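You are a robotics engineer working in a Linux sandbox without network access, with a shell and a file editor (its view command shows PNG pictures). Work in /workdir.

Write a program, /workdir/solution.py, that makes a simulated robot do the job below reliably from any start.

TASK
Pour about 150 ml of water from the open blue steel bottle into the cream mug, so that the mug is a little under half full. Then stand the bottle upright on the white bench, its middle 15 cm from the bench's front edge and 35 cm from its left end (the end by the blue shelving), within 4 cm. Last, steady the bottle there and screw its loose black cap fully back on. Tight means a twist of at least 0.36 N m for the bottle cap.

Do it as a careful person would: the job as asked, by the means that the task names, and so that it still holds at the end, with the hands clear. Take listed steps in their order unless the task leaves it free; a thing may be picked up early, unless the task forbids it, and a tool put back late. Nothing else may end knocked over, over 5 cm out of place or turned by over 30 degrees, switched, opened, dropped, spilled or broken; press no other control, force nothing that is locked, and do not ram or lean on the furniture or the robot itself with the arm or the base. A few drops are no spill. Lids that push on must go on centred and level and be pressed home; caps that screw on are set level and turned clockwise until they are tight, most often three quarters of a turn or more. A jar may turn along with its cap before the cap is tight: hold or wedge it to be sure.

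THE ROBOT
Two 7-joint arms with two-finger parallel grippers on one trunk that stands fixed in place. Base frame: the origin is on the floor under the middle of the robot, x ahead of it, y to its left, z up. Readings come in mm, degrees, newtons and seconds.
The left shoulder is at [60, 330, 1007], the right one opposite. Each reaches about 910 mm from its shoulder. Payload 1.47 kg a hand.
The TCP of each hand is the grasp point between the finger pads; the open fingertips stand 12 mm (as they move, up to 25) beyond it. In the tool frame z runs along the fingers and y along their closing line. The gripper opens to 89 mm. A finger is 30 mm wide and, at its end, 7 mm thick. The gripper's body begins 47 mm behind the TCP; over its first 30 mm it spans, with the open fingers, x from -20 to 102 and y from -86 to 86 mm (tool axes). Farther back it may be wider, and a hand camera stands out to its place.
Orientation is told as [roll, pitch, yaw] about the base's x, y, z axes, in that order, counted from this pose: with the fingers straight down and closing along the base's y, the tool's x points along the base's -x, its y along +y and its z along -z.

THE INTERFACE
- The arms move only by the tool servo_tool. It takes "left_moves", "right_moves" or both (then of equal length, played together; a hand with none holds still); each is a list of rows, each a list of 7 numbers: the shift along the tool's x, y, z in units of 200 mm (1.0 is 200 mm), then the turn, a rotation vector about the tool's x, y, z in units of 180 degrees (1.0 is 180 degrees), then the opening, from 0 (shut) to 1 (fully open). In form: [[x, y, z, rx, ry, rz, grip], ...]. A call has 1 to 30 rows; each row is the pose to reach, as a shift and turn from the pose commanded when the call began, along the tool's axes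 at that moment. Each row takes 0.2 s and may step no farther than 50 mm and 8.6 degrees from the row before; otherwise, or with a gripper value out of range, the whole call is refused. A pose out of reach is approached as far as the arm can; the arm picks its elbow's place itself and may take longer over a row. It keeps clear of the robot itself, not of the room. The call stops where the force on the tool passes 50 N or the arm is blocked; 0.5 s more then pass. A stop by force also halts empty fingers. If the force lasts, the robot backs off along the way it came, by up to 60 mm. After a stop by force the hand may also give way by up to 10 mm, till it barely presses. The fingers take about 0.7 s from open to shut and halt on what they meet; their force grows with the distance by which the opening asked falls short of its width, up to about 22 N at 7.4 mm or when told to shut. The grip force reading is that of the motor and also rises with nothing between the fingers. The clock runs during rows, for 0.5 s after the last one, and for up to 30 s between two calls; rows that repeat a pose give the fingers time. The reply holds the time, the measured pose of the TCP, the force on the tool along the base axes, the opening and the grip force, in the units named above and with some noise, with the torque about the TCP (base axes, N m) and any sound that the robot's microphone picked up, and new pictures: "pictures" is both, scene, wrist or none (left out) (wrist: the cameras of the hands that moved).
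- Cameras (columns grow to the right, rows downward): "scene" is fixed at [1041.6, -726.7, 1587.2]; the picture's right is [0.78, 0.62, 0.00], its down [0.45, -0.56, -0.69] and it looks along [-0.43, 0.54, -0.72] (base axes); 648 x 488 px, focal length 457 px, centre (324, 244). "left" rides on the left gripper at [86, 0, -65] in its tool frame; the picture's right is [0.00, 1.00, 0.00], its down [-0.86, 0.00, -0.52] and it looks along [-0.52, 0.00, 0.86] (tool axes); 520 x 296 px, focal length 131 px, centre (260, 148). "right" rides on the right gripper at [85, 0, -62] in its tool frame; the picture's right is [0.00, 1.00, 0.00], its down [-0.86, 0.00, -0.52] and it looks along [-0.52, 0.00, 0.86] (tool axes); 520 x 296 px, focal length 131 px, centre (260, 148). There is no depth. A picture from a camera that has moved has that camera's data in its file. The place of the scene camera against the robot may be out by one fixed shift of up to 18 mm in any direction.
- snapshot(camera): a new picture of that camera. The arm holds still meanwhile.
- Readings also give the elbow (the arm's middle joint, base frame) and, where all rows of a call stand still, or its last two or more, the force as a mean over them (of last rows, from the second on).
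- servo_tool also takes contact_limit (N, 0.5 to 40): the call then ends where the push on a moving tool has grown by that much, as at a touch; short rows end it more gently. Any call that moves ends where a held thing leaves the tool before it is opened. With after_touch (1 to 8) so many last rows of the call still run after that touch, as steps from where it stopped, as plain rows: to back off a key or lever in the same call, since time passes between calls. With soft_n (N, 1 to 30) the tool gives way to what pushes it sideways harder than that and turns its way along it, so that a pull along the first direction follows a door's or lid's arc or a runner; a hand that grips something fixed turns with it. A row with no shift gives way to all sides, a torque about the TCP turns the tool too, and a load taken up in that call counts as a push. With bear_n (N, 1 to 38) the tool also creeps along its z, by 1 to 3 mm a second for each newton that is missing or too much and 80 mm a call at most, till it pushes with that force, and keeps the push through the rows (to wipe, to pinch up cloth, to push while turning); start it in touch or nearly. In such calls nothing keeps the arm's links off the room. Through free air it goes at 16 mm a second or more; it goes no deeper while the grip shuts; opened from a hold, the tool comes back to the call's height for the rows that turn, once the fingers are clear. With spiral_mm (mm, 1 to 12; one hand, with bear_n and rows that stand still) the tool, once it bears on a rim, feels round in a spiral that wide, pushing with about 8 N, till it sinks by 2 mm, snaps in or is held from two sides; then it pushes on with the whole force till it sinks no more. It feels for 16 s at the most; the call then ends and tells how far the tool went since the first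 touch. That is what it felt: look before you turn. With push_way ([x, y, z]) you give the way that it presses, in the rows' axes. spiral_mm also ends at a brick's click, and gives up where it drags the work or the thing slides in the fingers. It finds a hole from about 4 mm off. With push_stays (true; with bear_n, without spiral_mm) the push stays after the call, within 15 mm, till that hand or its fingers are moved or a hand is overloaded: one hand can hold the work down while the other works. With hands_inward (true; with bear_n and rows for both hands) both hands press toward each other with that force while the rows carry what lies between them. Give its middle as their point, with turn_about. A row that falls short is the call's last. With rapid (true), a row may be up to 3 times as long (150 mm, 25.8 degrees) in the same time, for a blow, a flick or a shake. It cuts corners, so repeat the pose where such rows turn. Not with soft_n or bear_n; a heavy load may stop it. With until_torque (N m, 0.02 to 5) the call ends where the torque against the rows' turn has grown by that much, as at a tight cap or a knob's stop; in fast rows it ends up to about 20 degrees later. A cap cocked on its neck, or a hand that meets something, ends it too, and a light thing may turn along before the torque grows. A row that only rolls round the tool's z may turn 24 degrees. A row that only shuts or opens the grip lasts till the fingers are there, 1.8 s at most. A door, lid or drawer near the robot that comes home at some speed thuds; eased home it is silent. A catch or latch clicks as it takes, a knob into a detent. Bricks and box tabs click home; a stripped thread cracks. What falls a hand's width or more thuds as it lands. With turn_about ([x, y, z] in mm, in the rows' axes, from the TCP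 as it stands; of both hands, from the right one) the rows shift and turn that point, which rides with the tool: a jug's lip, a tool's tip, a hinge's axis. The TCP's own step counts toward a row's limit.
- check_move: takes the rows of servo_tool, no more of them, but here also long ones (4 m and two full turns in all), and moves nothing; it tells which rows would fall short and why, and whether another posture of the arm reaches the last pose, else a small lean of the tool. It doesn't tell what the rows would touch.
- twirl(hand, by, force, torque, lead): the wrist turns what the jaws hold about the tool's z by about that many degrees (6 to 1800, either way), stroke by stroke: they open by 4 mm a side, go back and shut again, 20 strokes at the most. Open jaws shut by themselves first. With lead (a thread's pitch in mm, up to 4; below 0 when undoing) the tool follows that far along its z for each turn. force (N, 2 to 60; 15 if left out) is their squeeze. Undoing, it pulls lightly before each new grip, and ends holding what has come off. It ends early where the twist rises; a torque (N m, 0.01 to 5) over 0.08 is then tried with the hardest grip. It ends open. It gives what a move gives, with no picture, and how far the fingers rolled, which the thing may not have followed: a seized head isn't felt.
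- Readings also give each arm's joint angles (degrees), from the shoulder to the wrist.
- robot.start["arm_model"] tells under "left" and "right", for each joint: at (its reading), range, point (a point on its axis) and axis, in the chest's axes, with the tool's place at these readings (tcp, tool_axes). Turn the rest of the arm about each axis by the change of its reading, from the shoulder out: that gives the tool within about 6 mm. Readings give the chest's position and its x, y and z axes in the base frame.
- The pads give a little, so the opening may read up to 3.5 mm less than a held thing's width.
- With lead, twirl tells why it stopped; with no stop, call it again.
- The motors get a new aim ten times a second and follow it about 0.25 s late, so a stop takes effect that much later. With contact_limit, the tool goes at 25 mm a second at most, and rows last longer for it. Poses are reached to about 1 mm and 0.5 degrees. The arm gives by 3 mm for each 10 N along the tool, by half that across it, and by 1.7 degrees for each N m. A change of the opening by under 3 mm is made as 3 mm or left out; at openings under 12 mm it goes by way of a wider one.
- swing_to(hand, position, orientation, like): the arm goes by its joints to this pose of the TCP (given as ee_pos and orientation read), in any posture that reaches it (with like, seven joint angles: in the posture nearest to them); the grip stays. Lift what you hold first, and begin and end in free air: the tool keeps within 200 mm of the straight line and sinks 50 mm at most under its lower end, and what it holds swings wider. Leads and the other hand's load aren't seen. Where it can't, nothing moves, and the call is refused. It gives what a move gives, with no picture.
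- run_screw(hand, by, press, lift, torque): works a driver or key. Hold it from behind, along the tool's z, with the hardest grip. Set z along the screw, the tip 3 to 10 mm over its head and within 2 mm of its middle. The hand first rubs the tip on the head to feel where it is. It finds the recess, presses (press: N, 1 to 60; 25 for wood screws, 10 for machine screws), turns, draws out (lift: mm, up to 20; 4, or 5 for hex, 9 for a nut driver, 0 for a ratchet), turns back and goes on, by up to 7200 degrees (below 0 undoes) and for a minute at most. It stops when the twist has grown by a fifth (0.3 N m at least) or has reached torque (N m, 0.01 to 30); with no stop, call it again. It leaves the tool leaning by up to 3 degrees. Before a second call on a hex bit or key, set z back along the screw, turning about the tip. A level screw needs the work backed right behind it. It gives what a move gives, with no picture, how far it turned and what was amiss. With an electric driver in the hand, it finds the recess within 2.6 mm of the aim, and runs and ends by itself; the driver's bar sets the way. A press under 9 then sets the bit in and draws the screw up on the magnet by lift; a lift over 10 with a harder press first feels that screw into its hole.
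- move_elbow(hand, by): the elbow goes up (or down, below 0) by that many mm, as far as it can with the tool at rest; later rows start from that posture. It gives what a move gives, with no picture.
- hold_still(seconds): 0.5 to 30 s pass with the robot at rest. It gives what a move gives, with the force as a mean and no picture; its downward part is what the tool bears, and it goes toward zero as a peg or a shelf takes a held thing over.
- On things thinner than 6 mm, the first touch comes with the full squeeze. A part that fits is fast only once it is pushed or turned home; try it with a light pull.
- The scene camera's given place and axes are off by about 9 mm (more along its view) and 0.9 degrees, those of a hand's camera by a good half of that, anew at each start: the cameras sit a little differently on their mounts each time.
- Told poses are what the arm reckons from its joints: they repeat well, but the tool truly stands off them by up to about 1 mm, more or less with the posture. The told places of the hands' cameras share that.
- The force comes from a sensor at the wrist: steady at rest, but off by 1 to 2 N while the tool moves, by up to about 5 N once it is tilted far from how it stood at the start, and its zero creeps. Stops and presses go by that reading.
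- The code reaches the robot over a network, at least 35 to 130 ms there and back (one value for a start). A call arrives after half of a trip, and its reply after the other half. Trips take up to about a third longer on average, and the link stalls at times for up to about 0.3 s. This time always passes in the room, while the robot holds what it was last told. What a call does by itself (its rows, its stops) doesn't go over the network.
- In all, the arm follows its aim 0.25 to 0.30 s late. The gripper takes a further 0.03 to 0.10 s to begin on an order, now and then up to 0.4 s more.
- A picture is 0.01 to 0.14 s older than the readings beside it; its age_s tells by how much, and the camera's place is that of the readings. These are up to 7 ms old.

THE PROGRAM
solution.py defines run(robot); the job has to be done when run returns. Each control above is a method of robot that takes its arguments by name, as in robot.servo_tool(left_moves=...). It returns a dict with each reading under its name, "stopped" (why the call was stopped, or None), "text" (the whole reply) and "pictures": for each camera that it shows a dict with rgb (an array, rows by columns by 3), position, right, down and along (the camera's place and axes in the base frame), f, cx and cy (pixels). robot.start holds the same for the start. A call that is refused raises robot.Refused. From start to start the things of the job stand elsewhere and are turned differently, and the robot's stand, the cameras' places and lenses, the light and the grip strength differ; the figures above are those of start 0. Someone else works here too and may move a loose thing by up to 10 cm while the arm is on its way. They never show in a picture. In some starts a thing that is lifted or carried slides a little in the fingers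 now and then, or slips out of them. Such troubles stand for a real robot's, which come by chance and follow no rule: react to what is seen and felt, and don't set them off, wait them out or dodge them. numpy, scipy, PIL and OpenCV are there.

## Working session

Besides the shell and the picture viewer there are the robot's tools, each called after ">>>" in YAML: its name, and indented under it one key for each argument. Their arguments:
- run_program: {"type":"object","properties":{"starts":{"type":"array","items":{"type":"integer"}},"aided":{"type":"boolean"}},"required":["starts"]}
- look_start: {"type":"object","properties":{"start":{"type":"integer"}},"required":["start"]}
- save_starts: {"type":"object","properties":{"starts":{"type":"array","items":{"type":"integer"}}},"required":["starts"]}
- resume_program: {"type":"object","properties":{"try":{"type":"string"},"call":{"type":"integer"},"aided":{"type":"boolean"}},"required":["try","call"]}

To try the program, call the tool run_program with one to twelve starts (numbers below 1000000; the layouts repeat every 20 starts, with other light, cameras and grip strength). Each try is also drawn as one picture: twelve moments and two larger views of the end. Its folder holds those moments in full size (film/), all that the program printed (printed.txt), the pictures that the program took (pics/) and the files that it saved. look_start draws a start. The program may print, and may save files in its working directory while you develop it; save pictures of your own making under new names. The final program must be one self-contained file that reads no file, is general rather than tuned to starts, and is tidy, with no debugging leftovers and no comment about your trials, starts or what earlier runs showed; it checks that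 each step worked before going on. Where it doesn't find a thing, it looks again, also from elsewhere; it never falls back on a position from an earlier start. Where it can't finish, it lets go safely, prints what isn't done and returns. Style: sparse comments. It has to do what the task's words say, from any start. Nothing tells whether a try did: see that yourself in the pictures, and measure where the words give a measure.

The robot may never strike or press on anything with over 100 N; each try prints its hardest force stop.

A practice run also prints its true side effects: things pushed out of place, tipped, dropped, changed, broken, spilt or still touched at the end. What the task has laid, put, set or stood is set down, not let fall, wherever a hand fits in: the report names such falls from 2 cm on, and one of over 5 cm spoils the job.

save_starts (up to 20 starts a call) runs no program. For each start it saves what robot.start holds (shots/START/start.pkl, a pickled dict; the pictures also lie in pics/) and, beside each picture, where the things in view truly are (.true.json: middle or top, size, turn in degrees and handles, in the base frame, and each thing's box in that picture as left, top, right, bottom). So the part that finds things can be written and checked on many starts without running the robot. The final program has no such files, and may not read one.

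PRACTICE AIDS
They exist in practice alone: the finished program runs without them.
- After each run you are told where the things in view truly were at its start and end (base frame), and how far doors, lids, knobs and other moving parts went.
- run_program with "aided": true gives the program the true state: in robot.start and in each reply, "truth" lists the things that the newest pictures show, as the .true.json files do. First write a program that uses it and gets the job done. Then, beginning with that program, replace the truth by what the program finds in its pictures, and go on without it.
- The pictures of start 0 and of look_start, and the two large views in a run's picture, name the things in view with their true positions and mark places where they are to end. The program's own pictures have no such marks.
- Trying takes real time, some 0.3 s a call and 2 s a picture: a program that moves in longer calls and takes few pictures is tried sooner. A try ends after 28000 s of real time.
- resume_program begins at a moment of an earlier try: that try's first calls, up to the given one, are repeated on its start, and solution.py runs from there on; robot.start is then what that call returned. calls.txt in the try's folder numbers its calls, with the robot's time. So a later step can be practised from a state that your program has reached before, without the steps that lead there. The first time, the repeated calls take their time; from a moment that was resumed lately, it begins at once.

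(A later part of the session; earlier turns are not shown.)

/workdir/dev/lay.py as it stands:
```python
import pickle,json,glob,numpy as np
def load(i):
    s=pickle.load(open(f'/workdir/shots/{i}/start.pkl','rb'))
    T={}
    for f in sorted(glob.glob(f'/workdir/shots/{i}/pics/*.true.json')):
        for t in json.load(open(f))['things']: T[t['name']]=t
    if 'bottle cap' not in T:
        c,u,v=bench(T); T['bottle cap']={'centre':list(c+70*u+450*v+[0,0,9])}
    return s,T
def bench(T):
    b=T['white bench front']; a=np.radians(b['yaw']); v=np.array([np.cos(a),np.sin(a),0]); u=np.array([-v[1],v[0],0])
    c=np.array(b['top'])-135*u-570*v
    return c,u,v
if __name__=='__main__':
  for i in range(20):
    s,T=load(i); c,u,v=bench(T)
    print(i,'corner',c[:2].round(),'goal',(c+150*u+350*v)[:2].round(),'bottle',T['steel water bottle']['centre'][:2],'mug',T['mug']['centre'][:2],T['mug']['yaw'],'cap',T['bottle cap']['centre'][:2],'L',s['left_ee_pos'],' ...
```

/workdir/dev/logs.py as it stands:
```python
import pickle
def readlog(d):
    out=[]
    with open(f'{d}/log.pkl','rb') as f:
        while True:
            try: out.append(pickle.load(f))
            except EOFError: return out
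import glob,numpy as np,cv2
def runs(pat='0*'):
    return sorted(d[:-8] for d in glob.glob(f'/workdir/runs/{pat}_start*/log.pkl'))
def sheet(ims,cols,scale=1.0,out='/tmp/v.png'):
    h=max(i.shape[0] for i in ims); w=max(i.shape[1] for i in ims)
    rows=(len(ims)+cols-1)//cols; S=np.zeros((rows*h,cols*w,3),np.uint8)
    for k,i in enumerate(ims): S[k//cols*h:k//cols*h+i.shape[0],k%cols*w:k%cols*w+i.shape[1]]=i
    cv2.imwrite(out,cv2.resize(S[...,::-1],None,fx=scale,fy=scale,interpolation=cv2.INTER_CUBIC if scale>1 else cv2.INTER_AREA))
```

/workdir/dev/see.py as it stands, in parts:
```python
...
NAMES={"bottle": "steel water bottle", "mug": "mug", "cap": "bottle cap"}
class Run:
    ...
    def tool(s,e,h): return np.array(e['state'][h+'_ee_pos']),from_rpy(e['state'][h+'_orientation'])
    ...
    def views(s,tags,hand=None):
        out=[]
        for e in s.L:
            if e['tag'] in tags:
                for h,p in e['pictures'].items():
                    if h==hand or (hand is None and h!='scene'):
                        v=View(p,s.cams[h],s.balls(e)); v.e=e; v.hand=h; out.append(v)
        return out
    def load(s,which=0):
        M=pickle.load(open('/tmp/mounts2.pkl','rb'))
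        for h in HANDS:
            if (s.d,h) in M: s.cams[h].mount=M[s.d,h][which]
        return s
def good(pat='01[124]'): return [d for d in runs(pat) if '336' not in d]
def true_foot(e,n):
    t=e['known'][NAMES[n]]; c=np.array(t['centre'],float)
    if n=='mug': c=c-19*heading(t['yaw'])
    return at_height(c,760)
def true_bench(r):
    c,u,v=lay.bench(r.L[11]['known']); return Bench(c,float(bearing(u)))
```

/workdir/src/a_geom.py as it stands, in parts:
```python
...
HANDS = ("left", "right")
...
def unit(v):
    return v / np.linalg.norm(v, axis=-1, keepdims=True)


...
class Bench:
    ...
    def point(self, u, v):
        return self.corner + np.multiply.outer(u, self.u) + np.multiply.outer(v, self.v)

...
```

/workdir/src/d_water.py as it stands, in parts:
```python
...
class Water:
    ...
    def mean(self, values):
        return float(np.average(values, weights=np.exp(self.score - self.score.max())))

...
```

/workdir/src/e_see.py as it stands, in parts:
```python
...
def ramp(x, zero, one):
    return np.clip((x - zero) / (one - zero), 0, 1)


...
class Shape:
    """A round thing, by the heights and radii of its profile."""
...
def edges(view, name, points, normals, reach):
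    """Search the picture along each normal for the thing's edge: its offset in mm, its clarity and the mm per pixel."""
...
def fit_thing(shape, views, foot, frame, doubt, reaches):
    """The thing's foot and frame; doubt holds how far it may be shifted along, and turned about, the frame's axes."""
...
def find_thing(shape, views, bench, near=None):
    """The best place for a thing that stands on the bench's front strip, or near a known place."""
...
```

View /tmp/v.png

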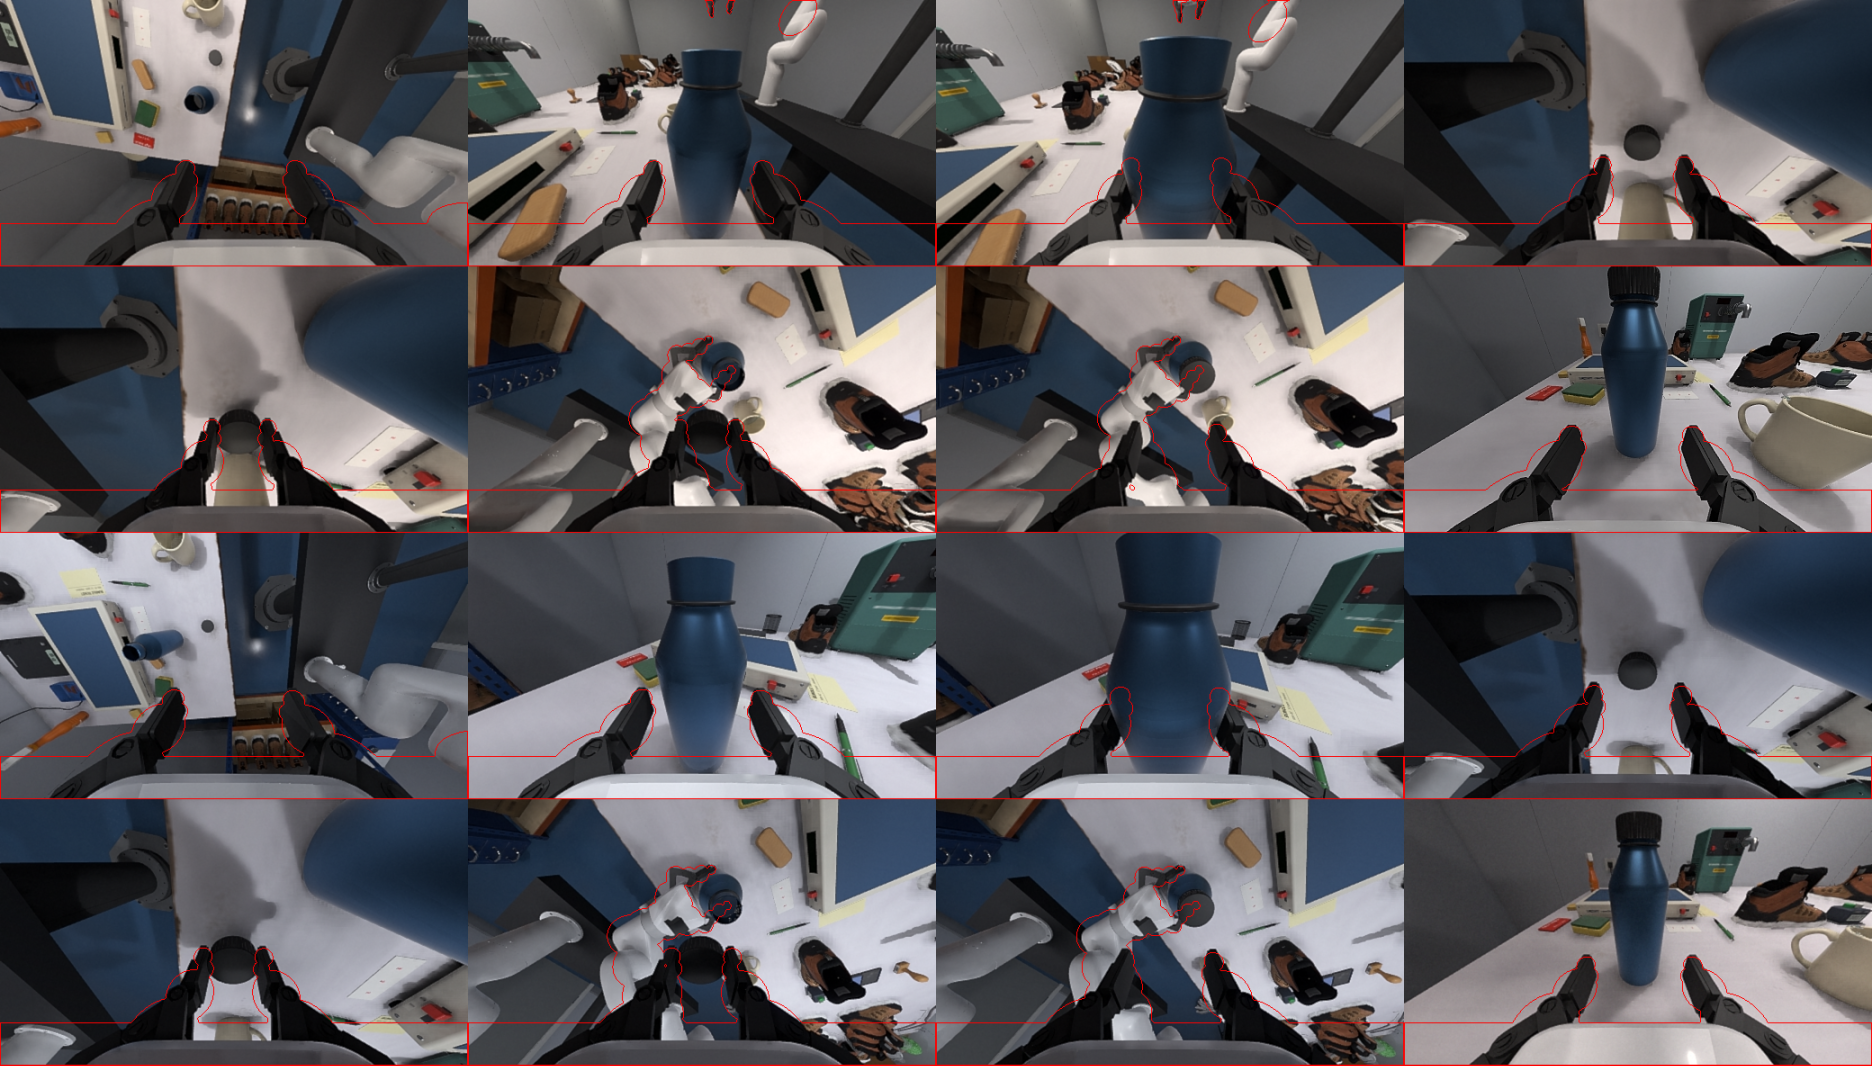

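```bash
cd /workdir/dev; cat > p6.py <<'E'
from see import *
CAPF=np.diag([1.,-1,-1])
for d in good():
    r=Run(d).load(int(sys.argv[1])); b=true_bench(r)
    print(r.name,end=' ')
    ref=None
    for v in r.views(('cap held','neck'))[:3]:
        p,R=r.tool(v.e,v.hand); t=v.e['known'][NAMES['cap']]; c=R.T@(np.array(t['centre'])-p)
        foot=p+R@(0,0,26.5)
        f=fit_thing(SHAPES['cap'],[v],foot,R@CAPF,(3,3,3,0.3,3),(8,4,3))
        ce=R.T@(f.foot+9*f.frame[:,2]-p)
        print('|',c.round(1),t['tilt'],(ce-c).round(1),f'{f.x[4]:.1f} s{f.support:.2f}',end=' ')
        if v.e['tag']=='neck':
            tb=true_foot(v.e,'bottle'); g=find_thing(SHAPES['bottle'],[v],b,tb); print('neck',(R.T@(g.foot-tb))[:2].round(1),f.doubt,end='')
    print()
E
python3 p6.py 0
```

```text
011_start0 | [ 0.2 -0.8 16.9] 0 [-0.2  0.1  1.4] -0.4 s0.95 | [ 0.3 -0.9 17.2] 0 [-0.1 -0.3  1.2] -0.5 s0.84 | [-0.6  0.4 17.6] 0 [ 0.4 -1.3  1.1] -0.7 s0.98 neck [ 2.3 -1. ] [1.07 0.32 0.94 0.3  1.71]
011_start1 | [-0.3  0.2 16.7] 0 [-1.6  0.1  1.5] -0.9 s0.66 | [-0.4 -0.1 16.9] 0 [-1.3 -0.6  1.3] -0.6 s0.41 | [ 0.3 -0.1 16.9] 1 [-0.1  0.7 -1. ] 0.1 s0.30 neck [-1.4 -0.4] [1.74 0.93 1.9  0.3  2.68]
012_start10 | [ 0.4  0.  18.1] 0 [-2.9 -1.6  1.5] -1.3 s0.66 | [ 0.7 -0.5 17.6] 0 [-3.  -1.3  1. ] -0.8 s0.74 | [ 0.4 -0.9 17.7] 0 [-2.7 -1.2  1.3] -1.1 s0.91 neck [-1.4 -0.5] [1.23 0.41 1.09 0.3  1.88]
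012_start11 | [-0.1  1.  17.5] 0 [-2.9 -3.2  1.7] -0.6 s0.96 | [ 1.   0.5 16.9] 1 [-3.4 -2.9  1.3] -0.6 s0.81 | [ 0.9 -0.8 16.1] 1 [-3.5 -1.7  1.5] -1.5 s0.81 neck [-0.3 -1.7] [1.08 0.32 0.89 0.3  1.6 ]
012_start12 | [ 0.1  0.1 17.2] 0 [-2.5 -0.   1.9] -0.8 s0.67 | [ 0.2 -0.4 17.3] 1 [-2.7  0.4  1.7] -1.0 s0.80 
012_start13 | [-0.1  0.3 17.9] 0 [-2.1 -0.4  2.6] -1.4 s0.85 | [-0.7  1.2 18.1] 0 [-0.7 -0.3  1.7] -1.6 s0.58 | [-1.2  0.2 18.1] 0 [-1.1 -0.2  2.5] -1.8 s0.98 neck [1.8 0.5] [1.2  0.4  1.12 0.3  1.92]
012_start2 | [-0.8  0.4 17.3] 0 [-0.6 -2.3  2.1] -1.0 s0.95 | [-0.1  0.3 17.2] 0 [-0.9 -2.6  2.2] -1.2 s0.88 | [-0.1  0.4 17.6] 0 [-0.5 -2.5  2.2] -1.1 s0.99 neck [ 1.1 -1.5] [0.88 0.28 0.8  0.3  1.63]
012_start3 | [ 1.1 -0.1 17.3] 0 [-2.5 -1.1  2.9] -0.9 s1.00 | [ 0.3 -0.2 18.1] 0 [-2.  -1.7  2.4] -1.3 s0.87 
012_start4 | [-0.3 -0.3 17.4] 0 [-3.  -1.9  0.8] -1.0 s0.79 | [-0.1  0.4 17.8] 1 [-3.4 -1.8  0.2] -1.5 s0.90 | [-0.3  0.5 18. ] 0 [-2.2 -2.4 -0.7] -1.1 s0.73 neck [-0.7 -3.3] [1.34 0.46 1.19 0.3  1.86]
012_start5 | [ 0.3  0.6 17.4] 0 [-2.2 -2.3  2. ] -0.6 s0.93 | [-0.2  0.1 17.3] 0 [-0.4 -1.2  1.3] -0.6 s0.57 
012_start6 | [-0.6 -0.1 16.9] 0 [-1.9  0.8  2.3] -0.9 s0.97 | [ 0.  -0.2 16.7] 0 [-2.5  0.6  2.1] -1.3 s0.83 | [-0.3 -0.4 17. ] 0 [-1.9  0.7  1.7] -1.0 s0.97 neck [-0.7 -0.3] [0.93 0.3  0.84 0.3  1.67]
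012_start7 | [-0.5  0.2 17.7] 0 [-3.3 -1.5  1.4] -1.6 s0.97 | [-0.1  0.2 18.3] 0 [-3.1 -1.7  1.3] -2.2 s0.97 
012_start8 | [-0.9 -0.3 17. ] 0 [-2.5  0.6  1.4] -1.3 s0.88 | [-0.7  0.5 17. ] 0 [-2.3 -0.6  1.6] -2.1 s0.84 | [-1.4  0.2 17. ] 2 [-2.1 -0.4  2.2] -2.3 s0.93 neck [-2.  0.] [1.21 0.37 1.01 0.3  1.74]
012_start9 | [-0.5 -0.1 17.3] 0 [-1.7 -0.2  1.8] -0.9 s0.71 | [-0.3  0.  18.3] 0 [-1.8 -0.7  1.3] -0.9 s0.46 | [-0.6  0.2 16.8] 0 [-1.9 -0.7  2. ] -1.4 s0.69 neck [-0.8 -1.1] [1.49 0.57 1.22 0.3  1.99]
014_start112 | [ 0.5 -1.1 17.5] 0 [-1.2  1.5  0.4] -0.3 s0.95 | [ 0.2 -0.3 16.7] 1 [-1.1  0.6  1.2] -0.5 s0.80 | [-0.  -0.7 18. ] 0 [-0.7  1.3  0.1] -0.5 s0.96 neck [-0.1  2.4] [0.86 0.28 0.79 0.3  1.66]
014_start14 | [-0.6  0.2 17.5] 0 [-1.2 -0.2  0.6] -0.2 s0.78 | [-0.5  0.3 17.8] 1 [ 0.3  0.  -3.4] 2.5 s0.69 | [-0.7  0.2 18.2] 1 [-1.7 -0.1  0.4] -1.2 s0.97 neck [-1.5  0.7] [1.14 0.36 1.03 0.3  1.83]
014_start15 | [ 0.1 -0.1 17.1] 0 [-1.9  0.7  1.3] -0.7 s0.95 | [ 0.4  1.  17.5] 0 [-2.4 -0.1  0.9] -1.7 s0.75 | [ 0.   0.7 17.3] 0 [-2.  -0.3  1.5] -1.2 s0.80 neck [-0.1  0. ] [1.09 0.34 0.92 0.3  1.72]
014_start16 | [ 0.7  0.2 17.7] 0 [-1.2 -0.5  0.7] -0.5 s0.87 | [ 0.7  0.7 16.9] 0 [-1.2 -1.  -0.6] 0.3 s0.16 | [ 0.6 -0.8 17.2] 0 [-1.7  0.2  1.7] -0.0 s0.75 neck [-0.  -1.2] [1.2  0.41 1.11 0.3  2.04]
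014_start17 | [ 0.1 -0.6 17.8] 0 [-1.6  0.2  1.4] -0.9 s0.96 | [-0.   0.1 17.8] 0 [-1.2 -1.   1.4] -1.1 s0.84 | [-1.   0.1 18.7] 1 [-0.8 -1.1  0.7] -0.9 s0.97 neck [-0.1 -0.6] [0.9  0.29 0.83 0.3  1.74]
014_start18 | [-0.3  0.  17.4] 0 [-1.8  0.   0.8] -0.9 s0.58 | [-0.4 -0.4 16.5] 0 [-1.4 -0.2  1.4] -0.8 s0.53 | [-0.6 -0.2 16.9] 0 [-2.  -0.1  1.5] -0.9 s0.68 neck [-0.7 -0.4] [1.22 0.45 1.08 0.3  2.  ]
014_start19 | [-0.3 -0.3 18. ] 0 [-3.8 -2.6  0.4] -1.4 s0.72 | [-1.  -0.7 17.9] 0 [-2.7 -2.1  0.3] -1.7 s0.54 | [-0.9 -0.9 17.4] 0 [6.2 2.  2.5] 0.8 s0.31 neck [-2.6 -1.1] [1.33 0.54 2.56 0.3  2.9 ]
014_start23 | [ 0.4  0.4 17.7] 0 [-3.  -1.9  2.6] -1.6 s0.99 | [ 0.7 -0.  17.9] 0 [-3.3 -1.7  2.4] -1.7 s0.85 | [ 0.7 -0.3 17.5] 1 [-3.3 -1.4  2.5] -2.0 s0.98 neck [-2.6 -0.4] [1.01 0.35 0.97 0.3  1.88]
014_start230 | [-0.4 -0.2 17.7] 0 [-2.8 -1.2  2.1] -1.5 s0.97 | [-1.   0.1 18.1] 0 [-2.3 -1.3  1.3] -1.5 s0.82 | [-0.   0.1 18. ] 0 [-2.7 -1.6  1.1] -2.0 s0.98 neck [-1.2 -0.9] [1.24 0.39 1.08 0.3  1.84]
014_start45 | [ 0.3 -0.6 18.2] 0 [-2.7 -1.1  0.8] -1.1 s0.96 | [ 0.3  0.  17. ] 0 [-2.7 -2.   1.1] -1.5 s0.67 | [ 0.9  0.2 18.4] 0 [-3.  -1.5 -0.1] -1.5 s0.76 neck [-2.  -2.5] [1.19 0.42 1.19 0.3  1.96]
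014_start67 | [ 0.5 -0.2 17.6] 0 [-1.8 -0.6  3. ] -1.3 s1.00 | [ 0.3  0.7 17.4] 0 [-1.2 -1.4  2.6] -1.7 s0.90 | [ 0.1  0.3 17.8] 0 [-1.  -1.5  2.7] -1.6 s0.97 neck [ 0.4 -1. ] [1.15 0.38 1.08 0.3  1.92]
```

```bash
cd /workdir/dev; cat > p7.py <<'E'
from see import *
ims=[]
for d in good()[1:20:3]:
    r=Run(d).load(1)
    V=r.views(('tour',),'left')
    im=np.max([v.raw for v in V],0)[150:270,150:370]; ims.append(((im/255.)**0.6*255).astype(np.uint8))
    v=V[0]; p,R=r.tool(v.e,'left'); print(R.T@(v.eye-p),R.T@(v.told[0]-p),v.e['state']['left_finger_gap'])
sheet(ims[:6],2,4)
E
python3 p7.py
```

```text
[ 91.53   2.68 -70.65] [ 86.08   0.2  -64.59] 88.9
[ 86.89  -1.2  -63.86] [ 86.16  -0.21 -64.77] 88.8
[ 88.42   3.47 -64.72] [ 86.29   0.17 -64.54] 88.9
[ 80.4   -1.56 -57.28] [ 86.52  -0.48 -64.86] 88.8
[ 87.76   3.85 -61.02] [ 86.31   0.38 -64.61] 88.8
[ 84.1    0.22 -56.9 ] [ 86.16   0.11 -64.78] 88.8
[ 84.65  -1.95 -62.1 ] [ 86.74   0.07 -64.94] 88.8
```

View /tmp/v.png

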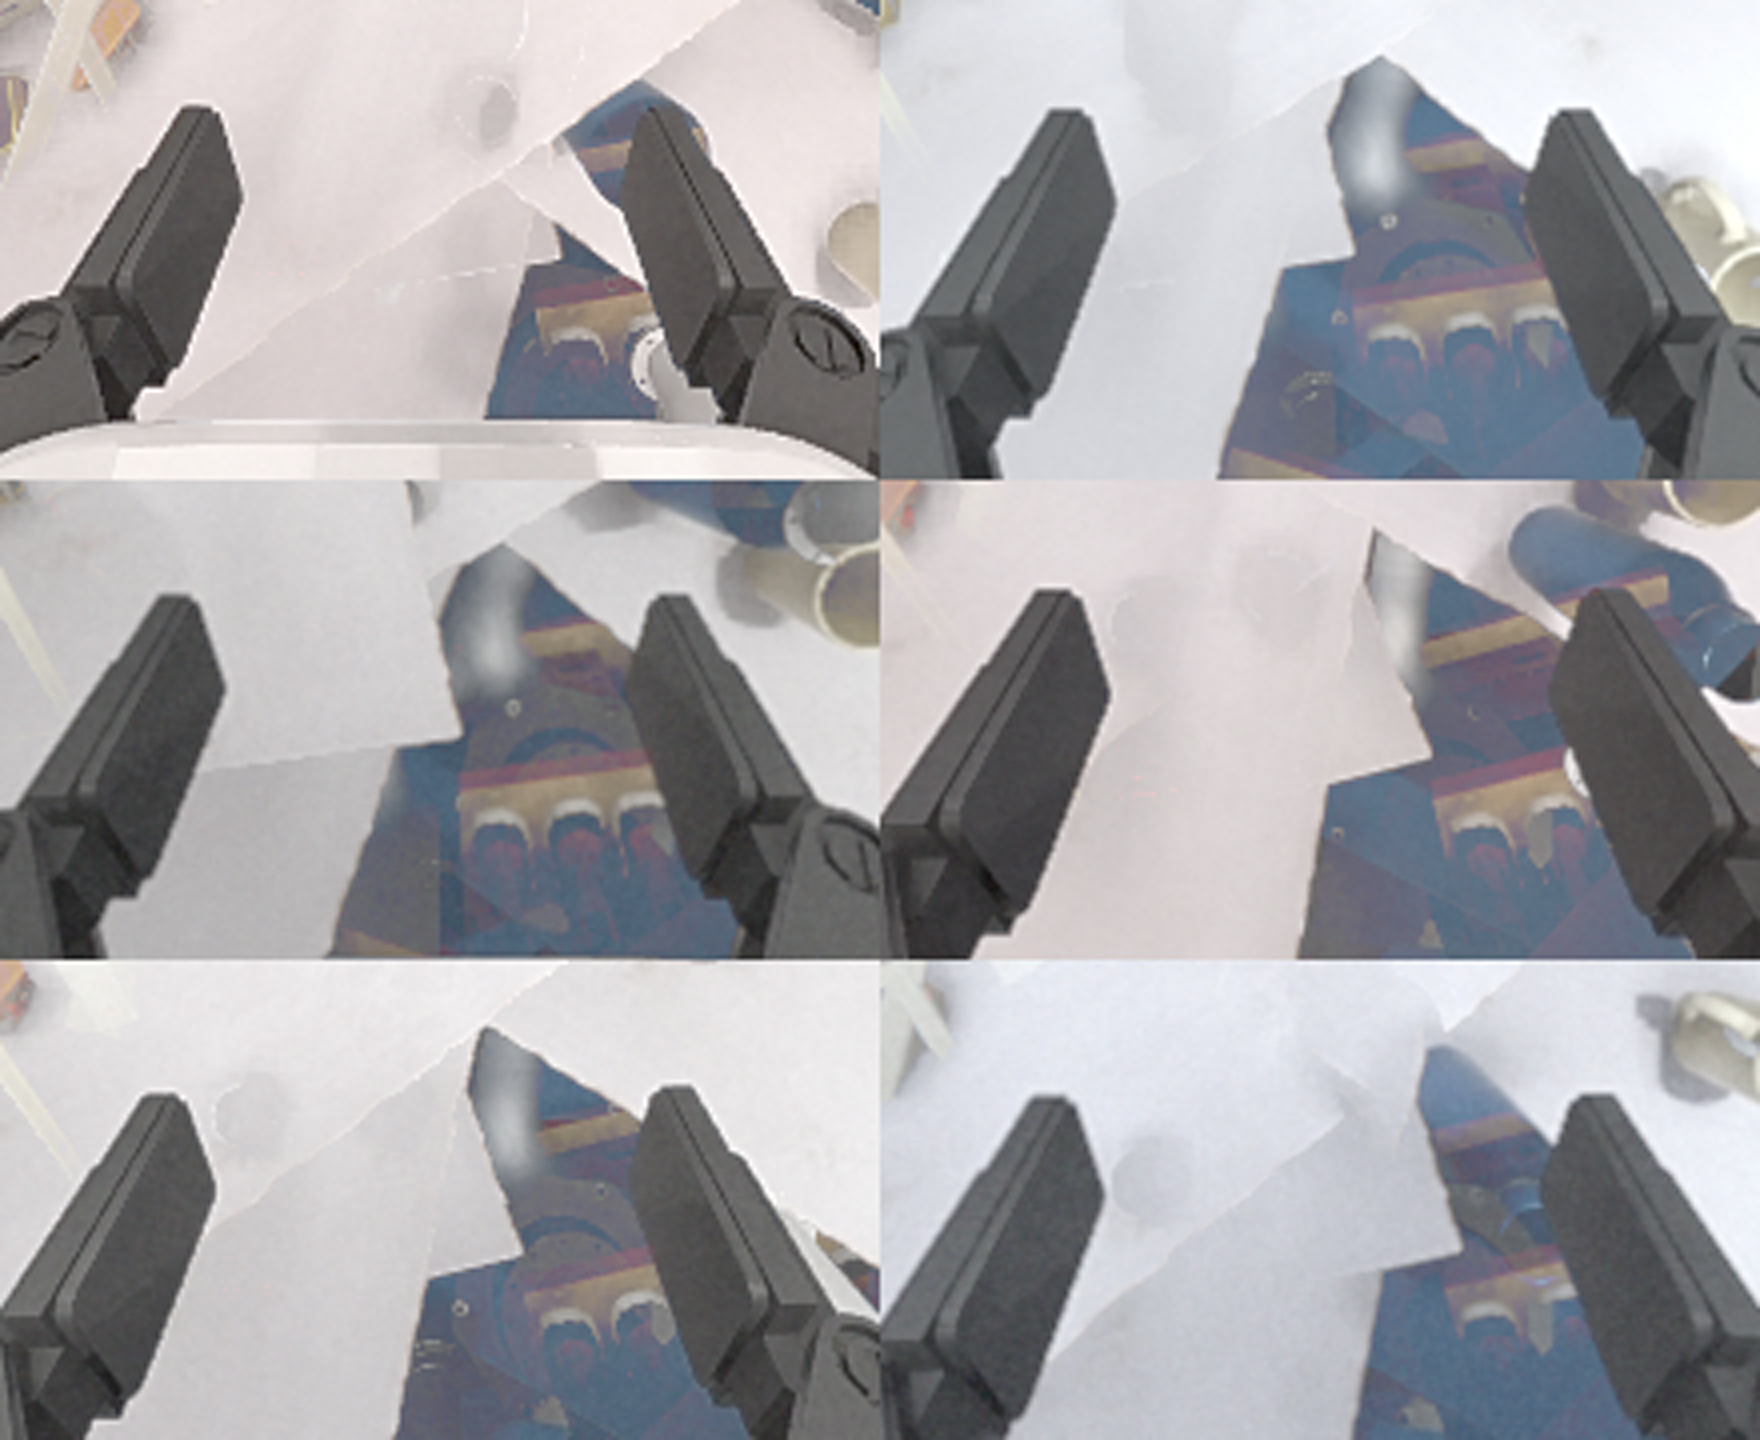

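```bash
cd /workdir/dev; cat > p8.py <<'E'
from see import *
import collections
def pad(gap):
    y=gap/2
    E=[((-15,y,-25),(-15,y,7),(0,-1,0)),((-11,y,12),(11,y,12),(0,-1,0)),((15,y+2.5,12),(15,y+5.5,12),(0,0,1)),((15,y+7,9),(15,y+7,-3),(0,1,0))]
    P=np.vstack([np.linspace(a,b,10) for a,b,n in E]); N=np.repeat([n for *_,n in E],10,0).astype(float)
    L=np.repeat([np.linalg.norm(np.subtract(a,b))/10*2 for a,b,n in E],10)
    m=np.array([1,-1,1]); return np.vstack([P,P*m]),np.vstack([N,N*m]),np.r_[L,L]
res=[]
for d in good():
    r=Run(d).load(int(sys.argv[1]))
    for h in HANDS:
        V=r.views(('start','tour'),h); P,N,L=pad(88.8)
        for v in V:
            v.cover[:]=1e4; v.p,v.R=r.tool(v.e,h); v.likeness['cap']=ramp(v.contrast['cap'],0.7,1.1)
        def model(x,v): return (P+x)@v.R.T+v.p,N@v.R.T,L,N
        f=Fit('cap',V,model,(3,3,3),(6,3,2))
        offs=[]
        for v in V:
            o,c,mm,vis=edges(v,'cap',*model(f.x,v)[:2],2); offs.append(np.where((c>0.9)&(np.abs(o)<2),o,np.nan))
        o=np.nanmedian(offs,0).reshape(2,4,10)
        res.append(np.r_[f.x,np.nanmean(o,2).ravel()])
        print(r.name,h[0],f.x,f.doubt,round(f.support,2),np.nanmean(o,2).ravel())
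res=np.array(res); print(np.nanmean(res,0),np.nanstd(res,0))
E
python3 p8.py 0 2>&1 | grep -v -i 'warn\|return\|np.nan' | tail -24
```

```text
012_start9 r [ 0.   -0.63 -1.96] [3.   0.07 0.45] 0.51 [-0.26  0.24 -0.11  0.2  -0.25  0.26 -0.4   0.06]
014_start112 l [ 0.   -0.68  0.23] [3.   0.08 0.31] 0.35 [-1.09   nan -0.64  1.96 -0.17  0.05  0.19  0.59]
014_start112 r [ 0.    0.26 -1.94] [3.   0.06 0.27] 0.54 [-0.35  0.12  0.03  0.43 -0.12  0.05 -0.03  0.37]
014_start14 l [ 0.   -0.3  -2.44] [3.   0.07 0.4 ] 0.52 [-0.64 -0.38  0.3   0.94 -0.31 -0.35 -0.65  0.27]
014_start14 r [ 0.    0.28 -2.26] [3.   0.06 0.33] 0.51 [-0.35 -0.02  0.03  0.37 -0.3  -0.36 -0.15  0.67]
014_start15 l [ 0.    0.43 -2.73] [3.   0.07 0.3 ] 0.46 [-0.2   0.09 -0.36 -0.02 -0.35  0.37  0.28 -0.13]
014_start15 r [ 0.    1.6  -1.97] [3.   0.08 0.33] 0.49 [-0.36  0.09 -0.08  0.35 -1.12 -0.86 -0.04  1.4 ]
014_start16 l [ 0.    0.66 -1.14] [3.   0.07 0.23] 0.54 [-0.9  -0.41 -0.29  1.39 -0.36 -0.15  0.15  0.76]
014_start16 r [ 0.    0.18 -1.27] [3.   0.08 0.31] 0.69 [-0.4  -0.22  0.01  0.65 -0.79 -0.62 -0.    1.32]
014_start17 l [ 0.   -0.87 -1.39] [3.   0.07 0.31] 0.55 [-0.67 -0.3  -0.11  0.72 -0.46 -0.24  0.09  0.76]
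014_start17 r [ 0.    0.46 -2.  ] [3.   0.09 0.39] 0.4 [-0.46  0.02 -0.07  0.49 -1.16 -0.67 -0.29  1.08]
014_start18 l [ 0.   -0.56 -1.54] [3.   0.07 0.35] 0.5 [-0.15 -0.16 -0.48  0.17 -0.65 -0.    0.1   0.08]
014_start18 r [ 0.   -0.5  -2.15] [3.   0.08 0.48] 0.41 [-0.36 -0.1  -0.41  0.77 -0.68  0.09  0.19  0.57]
014_start19 l [ 0.   -1.43 -4.79] [3.   0.08 0.31] 0.44 [ 0.99  1.76  0.09 -1.63 -0.08  0.73 -0.13 -0.36]
014_start19 r [ 0.    0.12 -2.29] [3.   0.07 0.3 ] 0.49 [-0.46 -0.04 -0.04  0.17 -0.65  0.01  0.37  0.23]
014_start23 l [ 0.   -1.32 -2.47] [3.   0.07 0.35] 0.54 [-0.12  0.39 -0.12 -0.35 -0.36  0.59 -0.07 -0.39]
014_start23 r [ 0.    0.71 -1.7 ] [3.   0.08 0.37] 0.48 [-0.66  0.1  -0.08  0.29 -0.69 -0.06 -0.2   0.69]
014_start230 l [ 0.   -1.15 -2.5 ] [3.   0.07 0.34] 0.49 [-0.38  0.52 -0.47 -0.29 -0.3   0.39  0.14 -0.11]
014_start230 r [ 0.    1.31 -3.39] [3.   0.08 0.4 ] 0.49 [-0.84  0.04  0.01  0.22 -1.03 -0.8  -0.81  0.74]
014_start45 l [ 0.   -1.37 -3.29] [3.   0.08 0.33] 0.54 [ 0.53  0.9   0.01 -0.66 -0.16  0.51 -0.1  -0.46]
014_start45 r [ 0.   -0.78 -1.78] [3.   0.07 0.37] 0.5 [-0.43  0.06 -0.03  0.13 -0.43  0.1  -0.23  0.21]
014_start67 l [ 0.   -0.83 -0.39] [3.   0.07 0.38] 0.51 [-0.75 -0.41 -0.11  1.02 -0.36 -0.25 -0.1   0.36]
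014_start67 r [ 0.    0.72 -3.36] [3.   0.07 0.32] 0.5 [-0.26  0.43 -0.07 -0.14 -0.04  0.28 -0.1   0.07]
[ 0.   -0.27 -2.16 -0.42  0.01 -0.06  0.28 -0.46 -0.04 -0.07  0.29] [0.   0.9  1.11 0.4  0.49 0.26 0.66 0.4  0.49 0.34 0.59]
```

```bash
cd /workdir/dev; cat > p8.py <<'E'
from see import *
import collections
def pad(gap,eye):
    y=gap/2
    E=[((-15,y,-25),(-15,y,7),(0,-1,0)),((-11,y,12),(11,y,12),(0,-1,0)),((15,y+2.5,12),(15,y+5.5,12),(0,0,1)),((15,y+7,9),(15,y+7,-3),(0,1,0))]
    P=np.vstack([np.linspace(a,b,10) for a,b,n in E]); N=np.repeat([n for *_,n in E],10,0).astype(float); T=np.repeat([np.subtract(a,b) for a,b,n in E],10,0)
    L=np.linalg.norm(T,axis=1)/10*2
    m=np.array([1,-1,1]); P,N,T,L=np.vstack([P,P*m]),np.vstack([N,N*m]),np.vstack([T,T*m]),np.r_[L,L]
    n=unit(np.cross(T,P-eye)); n*=np.sign(np.sum(n*N,1))[:,None]
    return P,n,L
res=[]; out={}
for d in good():
    r=Run(d).load(int(sys.argv[1]))
    for h in HANDS:
        V=r.views(('start','tour'),h)
        for v in V:
            v.cover[:]=1e4; v.p,v.R=r.tool(v.e,h); v.likeness['cap']=ramp(v.contrast['cap'],0.7,1.1)
        P,N,L=pad(88.8,v.R.T@(v.eye-v.p))
        def model(x,v): return (P+x)@v.R.T+v.p,N@v.R.T,L,N
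        f=Fit('cap',V,model,(3,3,3),(6,3,2))
        offs=[]
        for v in V:
            o,c,mm,vis=edges(v,'cap',*model(f.x,v)[:2],2); offs.append(np.where((c>0.9)&(np.abs(o)<2),o,np.nan))
        o=np.nanmedian(offs,0).reshape(2,4,10)
        res.append(np.r_[f.x,np.nanmean(o,2).ravel()]); out[d,h]=f.x
        print(r.name,h[0],f.x,f.doubt,round(f.support,2),np.nanmean(o,2).ravel())
res=np.array(res); print(np.nanmean(res,0),np.nanstd(res,0)); pickle.dump(out,open('/tmp/fing.pkl','wb'))
E
python3 p8.py 0 2>&1 | grep -v -i 'warn\|return\|np.nan' | tail -14;  python3 p8.py 1 2>&1 | grep -v -i 'warn\|return\|np.nan' | tail -1
```

```text
014_start17 r [ 1.28  0.03 -2.82] [0.18 0.08 0.22] 0.43 [-0.38  0.03 -0.45  0.11 -0.29  0.12 -0.56  0.12]
014_start18 l [ 0.39 -0.53 -1.67] [0.15 0.07 0.17] 0.53 [ 0.03 -0.06 -0.5  -0.04 -0.45  0.06 -0.14 -0.17]
014_start18 r [ 0.78 -0.51 -2.3 ] [0.16 0.07 0.19] 0.45 [-0.01 -0.03 -0.76  0.19 -0.23  0.19 -0.36 -0.17]
014_start19 l [-1.53 -2.3  -2.44] [0.13 0.06 0.17] 0.63 [-0.2   0.09 -0.42  0.11 -0.1   0.13 -0.52 -0.02]
014_start19 r [ 0.47  0.06 -2.3 ] [0.15 0.07 0.18] 0.51 [-0.28 -0.08 -0.36 -0.08 -0.37  0.36 -0.24 -0.12]
014_start23 l [-0.4  -1.45 -1.44] [0.13 0.07 0.17] 0.57 [-0.4  -0.16 -0.46  0.06 -0.38  0.07 -0.44 -0.12]
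014_start23 r [ 0.9   0.59 -1.65] [0.16 0.07 0.19] 0.51 [-0.34 -0.   -0.74 -0.19 -0.19  0.02 -0.8  -0.13]
014_start230 l [-0.16 -1.23 -1.92] [0.15 0.07 0.19] 0.5 [-0.45  0.17 -0.61 -0.1  -0.28  0.11 -0.18 -0.05]
014_start230 r [ 1.19  1.09 -3.8 ] [0.17 0.08 0.19] 0.51 [-0.47  0.07 -0.62 -0.3  -0.33 -0.27 -1.13 -0.28]
014_start45 l [-0.81 -1.61 -2.07] [0.14 0.07 0.17] 0.56 [-0.06  0.09 -0.22  0.13 -0.24  0.06 -0.3  -0.08]
014_start45 r [ 0.35 -0.82 -1.68] [0.16 0.07 0.2 ] 0.52 [-0.28 -0.03 -0.36 -0.06 -0.23  0.07 -0.5  -0.07]
014_start67 l [ 0.86 -0.7  -0.89] [0.16 0.07 0.19] 0.53 [-0.17  0.06 -0.35  0.24 -0.11 -0.1  -0.43 -0.08]
014_start67 r [-0.07  0.8  -2.58] [0.15 0.07 0.17] 0.52 [-0.19  0.05 -0.55 -0.14 -0.19 -0.17 -0.58  0.07]
[ 0.54 -0.29 -2.22 -0.24  0.01 -0.36 -0.03 -0.22  0.03 -0.35 -0.07] [0.78 0.89 0.78 0.16 0.07 0.26 0.18 0.16 0.11 0.4  0.15]
[ 0.67 -0.11 -2.03 -0.25  0.02 -0.35 -0.02 -0.22  0.03 -0.35 -0.08] [0.56 0.54 0.7  0.16 0.07 0.26 0.18 0.15 0.1  0.4  0.15]
```

```bash
cd /workdir/dev; cat > p9.py <<'E'
from see import *
import collections
CAPF=np.diag([1.,-1,-1]); F=pickle.load(open('/tmp/fing.pkl','rb'))
which=1
for capr,use in ((23,0),(23,1),(22.5,1),(22.2,1)):
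  SHAPES['cap']=Shape('cap',((0,capr),(18,capr)))
  S=collections.defaultdict(list)
  for d in good():
    r=Run(d).load(which); b=true_bench(r)
    for h in HANDS:
        v=r.views(('tour',),h)[0]; p,R=r.tool(v.e,h)
        if use: r.cams[h].mount[:3]-=v.told[1].T@R@(F[d,h]-(0.67,0,-2.03))
    for v in r.views(('cap 265','cap 130','cap 65')):
        p,R=r.tool(v.e,v.hand); t=b.point(70.,450.); f=fit_thing(SHAPES['cap'],[v],t,np.eye(3),(9,9,.1,.05,.05),(6,3,2)); S[v.e['tag']].append(R.T@(f.foot-t))
    for k,v in enumerate(r.views(('cap held','neck'))[:3]):
        p,R=r.tool(v.e,v.hand); t=v.e['known'][NAMES['cap']]; c=R.T@(np.array(t['centre'])-p)
        f=fit_thing(SHAPES['cap'],[v],p+R@(0,0,26.5),R@CAPF,(3,3,3,0.3,1),(6,3,2))
        ce=R.T@(f.foot+9*f.frame[:,2]-p)
        if f.support>0.5: S['held',k].append(np.r_[ce-c,ce[1]])
        if v.e['tag']=='neck':
            tb=true_foot(v.e,'bottle'); g=find_thing(SHAPES['bottle'],[v],b,tb); S['neck'].append(R.T@(g.foot-tb))
            S['neck-cap'].append(R.T@(g.foot-tb)+c)
  print(capr,use)
  for k,a in S.items(): print('  ',k,len(a),np.mean(a,0),np.std(a,0))
E
python3 p9.py
```

```text
23 0
   cap 265 25 [ 0.14 -0.23  0.  ] [0.77 0.82 0.  ]
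   cap 130 25 [-0.1  -0.3   0.01] [0.73 0.81 0.  ]
   cap 65 25 [-0.33 -0.29  0.01] [0.72 0.85 0.  ]
   ('held', 0) 25 [-2.12 -0.3   2.18 -0.34] [0.6  0.98 0.63 0.75]
   ('held', 1) 22 [-1.98 -0.54  2.03 -0.45] [0.81 0.84 0.8  0.85]
   ('held', 2) 19 [-1.94 -0.43  2.17 -0.46] [0.86 0.77 0.84 0.72]
   neck 21 [-0.43 -0.34  0.26] [1.25 0.92 0.09]
   neck-cap 21 [-0.62 -0.41 17.79] [1.34 0.91 0.65]
23 1
   cap 265 25 [0.05 0.12 0.  ] [0.94 0.59 0.  ]
   cap 130 25 [-0.2   0.06  0.  ] [0.68 0.49 0.  ]
   cap 65 25 [-0.42  0.07  0.01] [0.65 0.49 0.  ]
   ('held', 0) 25 [-2.14  0.07  1.93  0.03] [0.55 0.58 0.77 0.38]
   ('held', 1) 22 [-2.03 -0.13  1.78 -0.04] [0.86 0.48 0.88 0.48]
   ('held', 2) 19 [-2.07 -0.09  1.87 -0.12] [0.69 0.5  0.9  0.39]
   neck 21 [-0.61  0.03  0.22] [0.98 0.83 0.11]
   neck-cap 21 [-0.8  -0.05 17.75] [1.13 0.74 0.66]
22.5 1
   cap 265 25 [0.29 0.12 0.  ] [0.88 0.59 0.  ]
   cap 130 25 [0.11 0.09 0.  ] [0.64 0.49 0.  ]
   cap 65 25 [0.13 0.08 0.01] [0.65 0.48 0.  ]
   ('held', 0) 25 [-0.77  0.07  0.71  0.04] [0.55 0.56 0.77 0.36]
   ('held', 1) 22 [-0.81 -0.1   0.75 -0.01] [0.75 0.47 0.59 0.45]
   ('held', 2) 19 [-0.74 -0.08  0.68 -0.11] [0.7  0.5  0.91 0.37]
   neck 21 [-0.61  0.03  0.22] [0.98 0.83 0.11]
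   neck-cap 21 [-0.8  -0.05 17.75] [1.13 0.74 0.66]
22.2 1
   cap 265 25 [ 0.36  0.11 -0.  ] [0.86 0.59 0.  ]
   cap 130 25 [ 0.15  0.1  -0.  ] [0.62 0.5  0.  ]
   cap 65 25 [ 0.19  0.08 -0.01] [0.62 0.47 0.01]
   ('held', 0) 25 [ 0.07  0.08 -0.04  0.04] [0.54 0.55 0.77 0.35]
   ('held', 1) 22 [-0.03 -0.09  0.06  0.  ] [0.73 0.46 0.58 0.44]
   ('held', 2) 19 [ 0.07 -0.08 -0.04 -0.1 ] [0.71 0.5  0.92 0.36]
   neck 21 [-0.61  0.03  0.22] [0.98 0.83 0.11]
   neck-cap 21 [-0.8  -0.05 17.75] [1.13 0.74 0.66]
```

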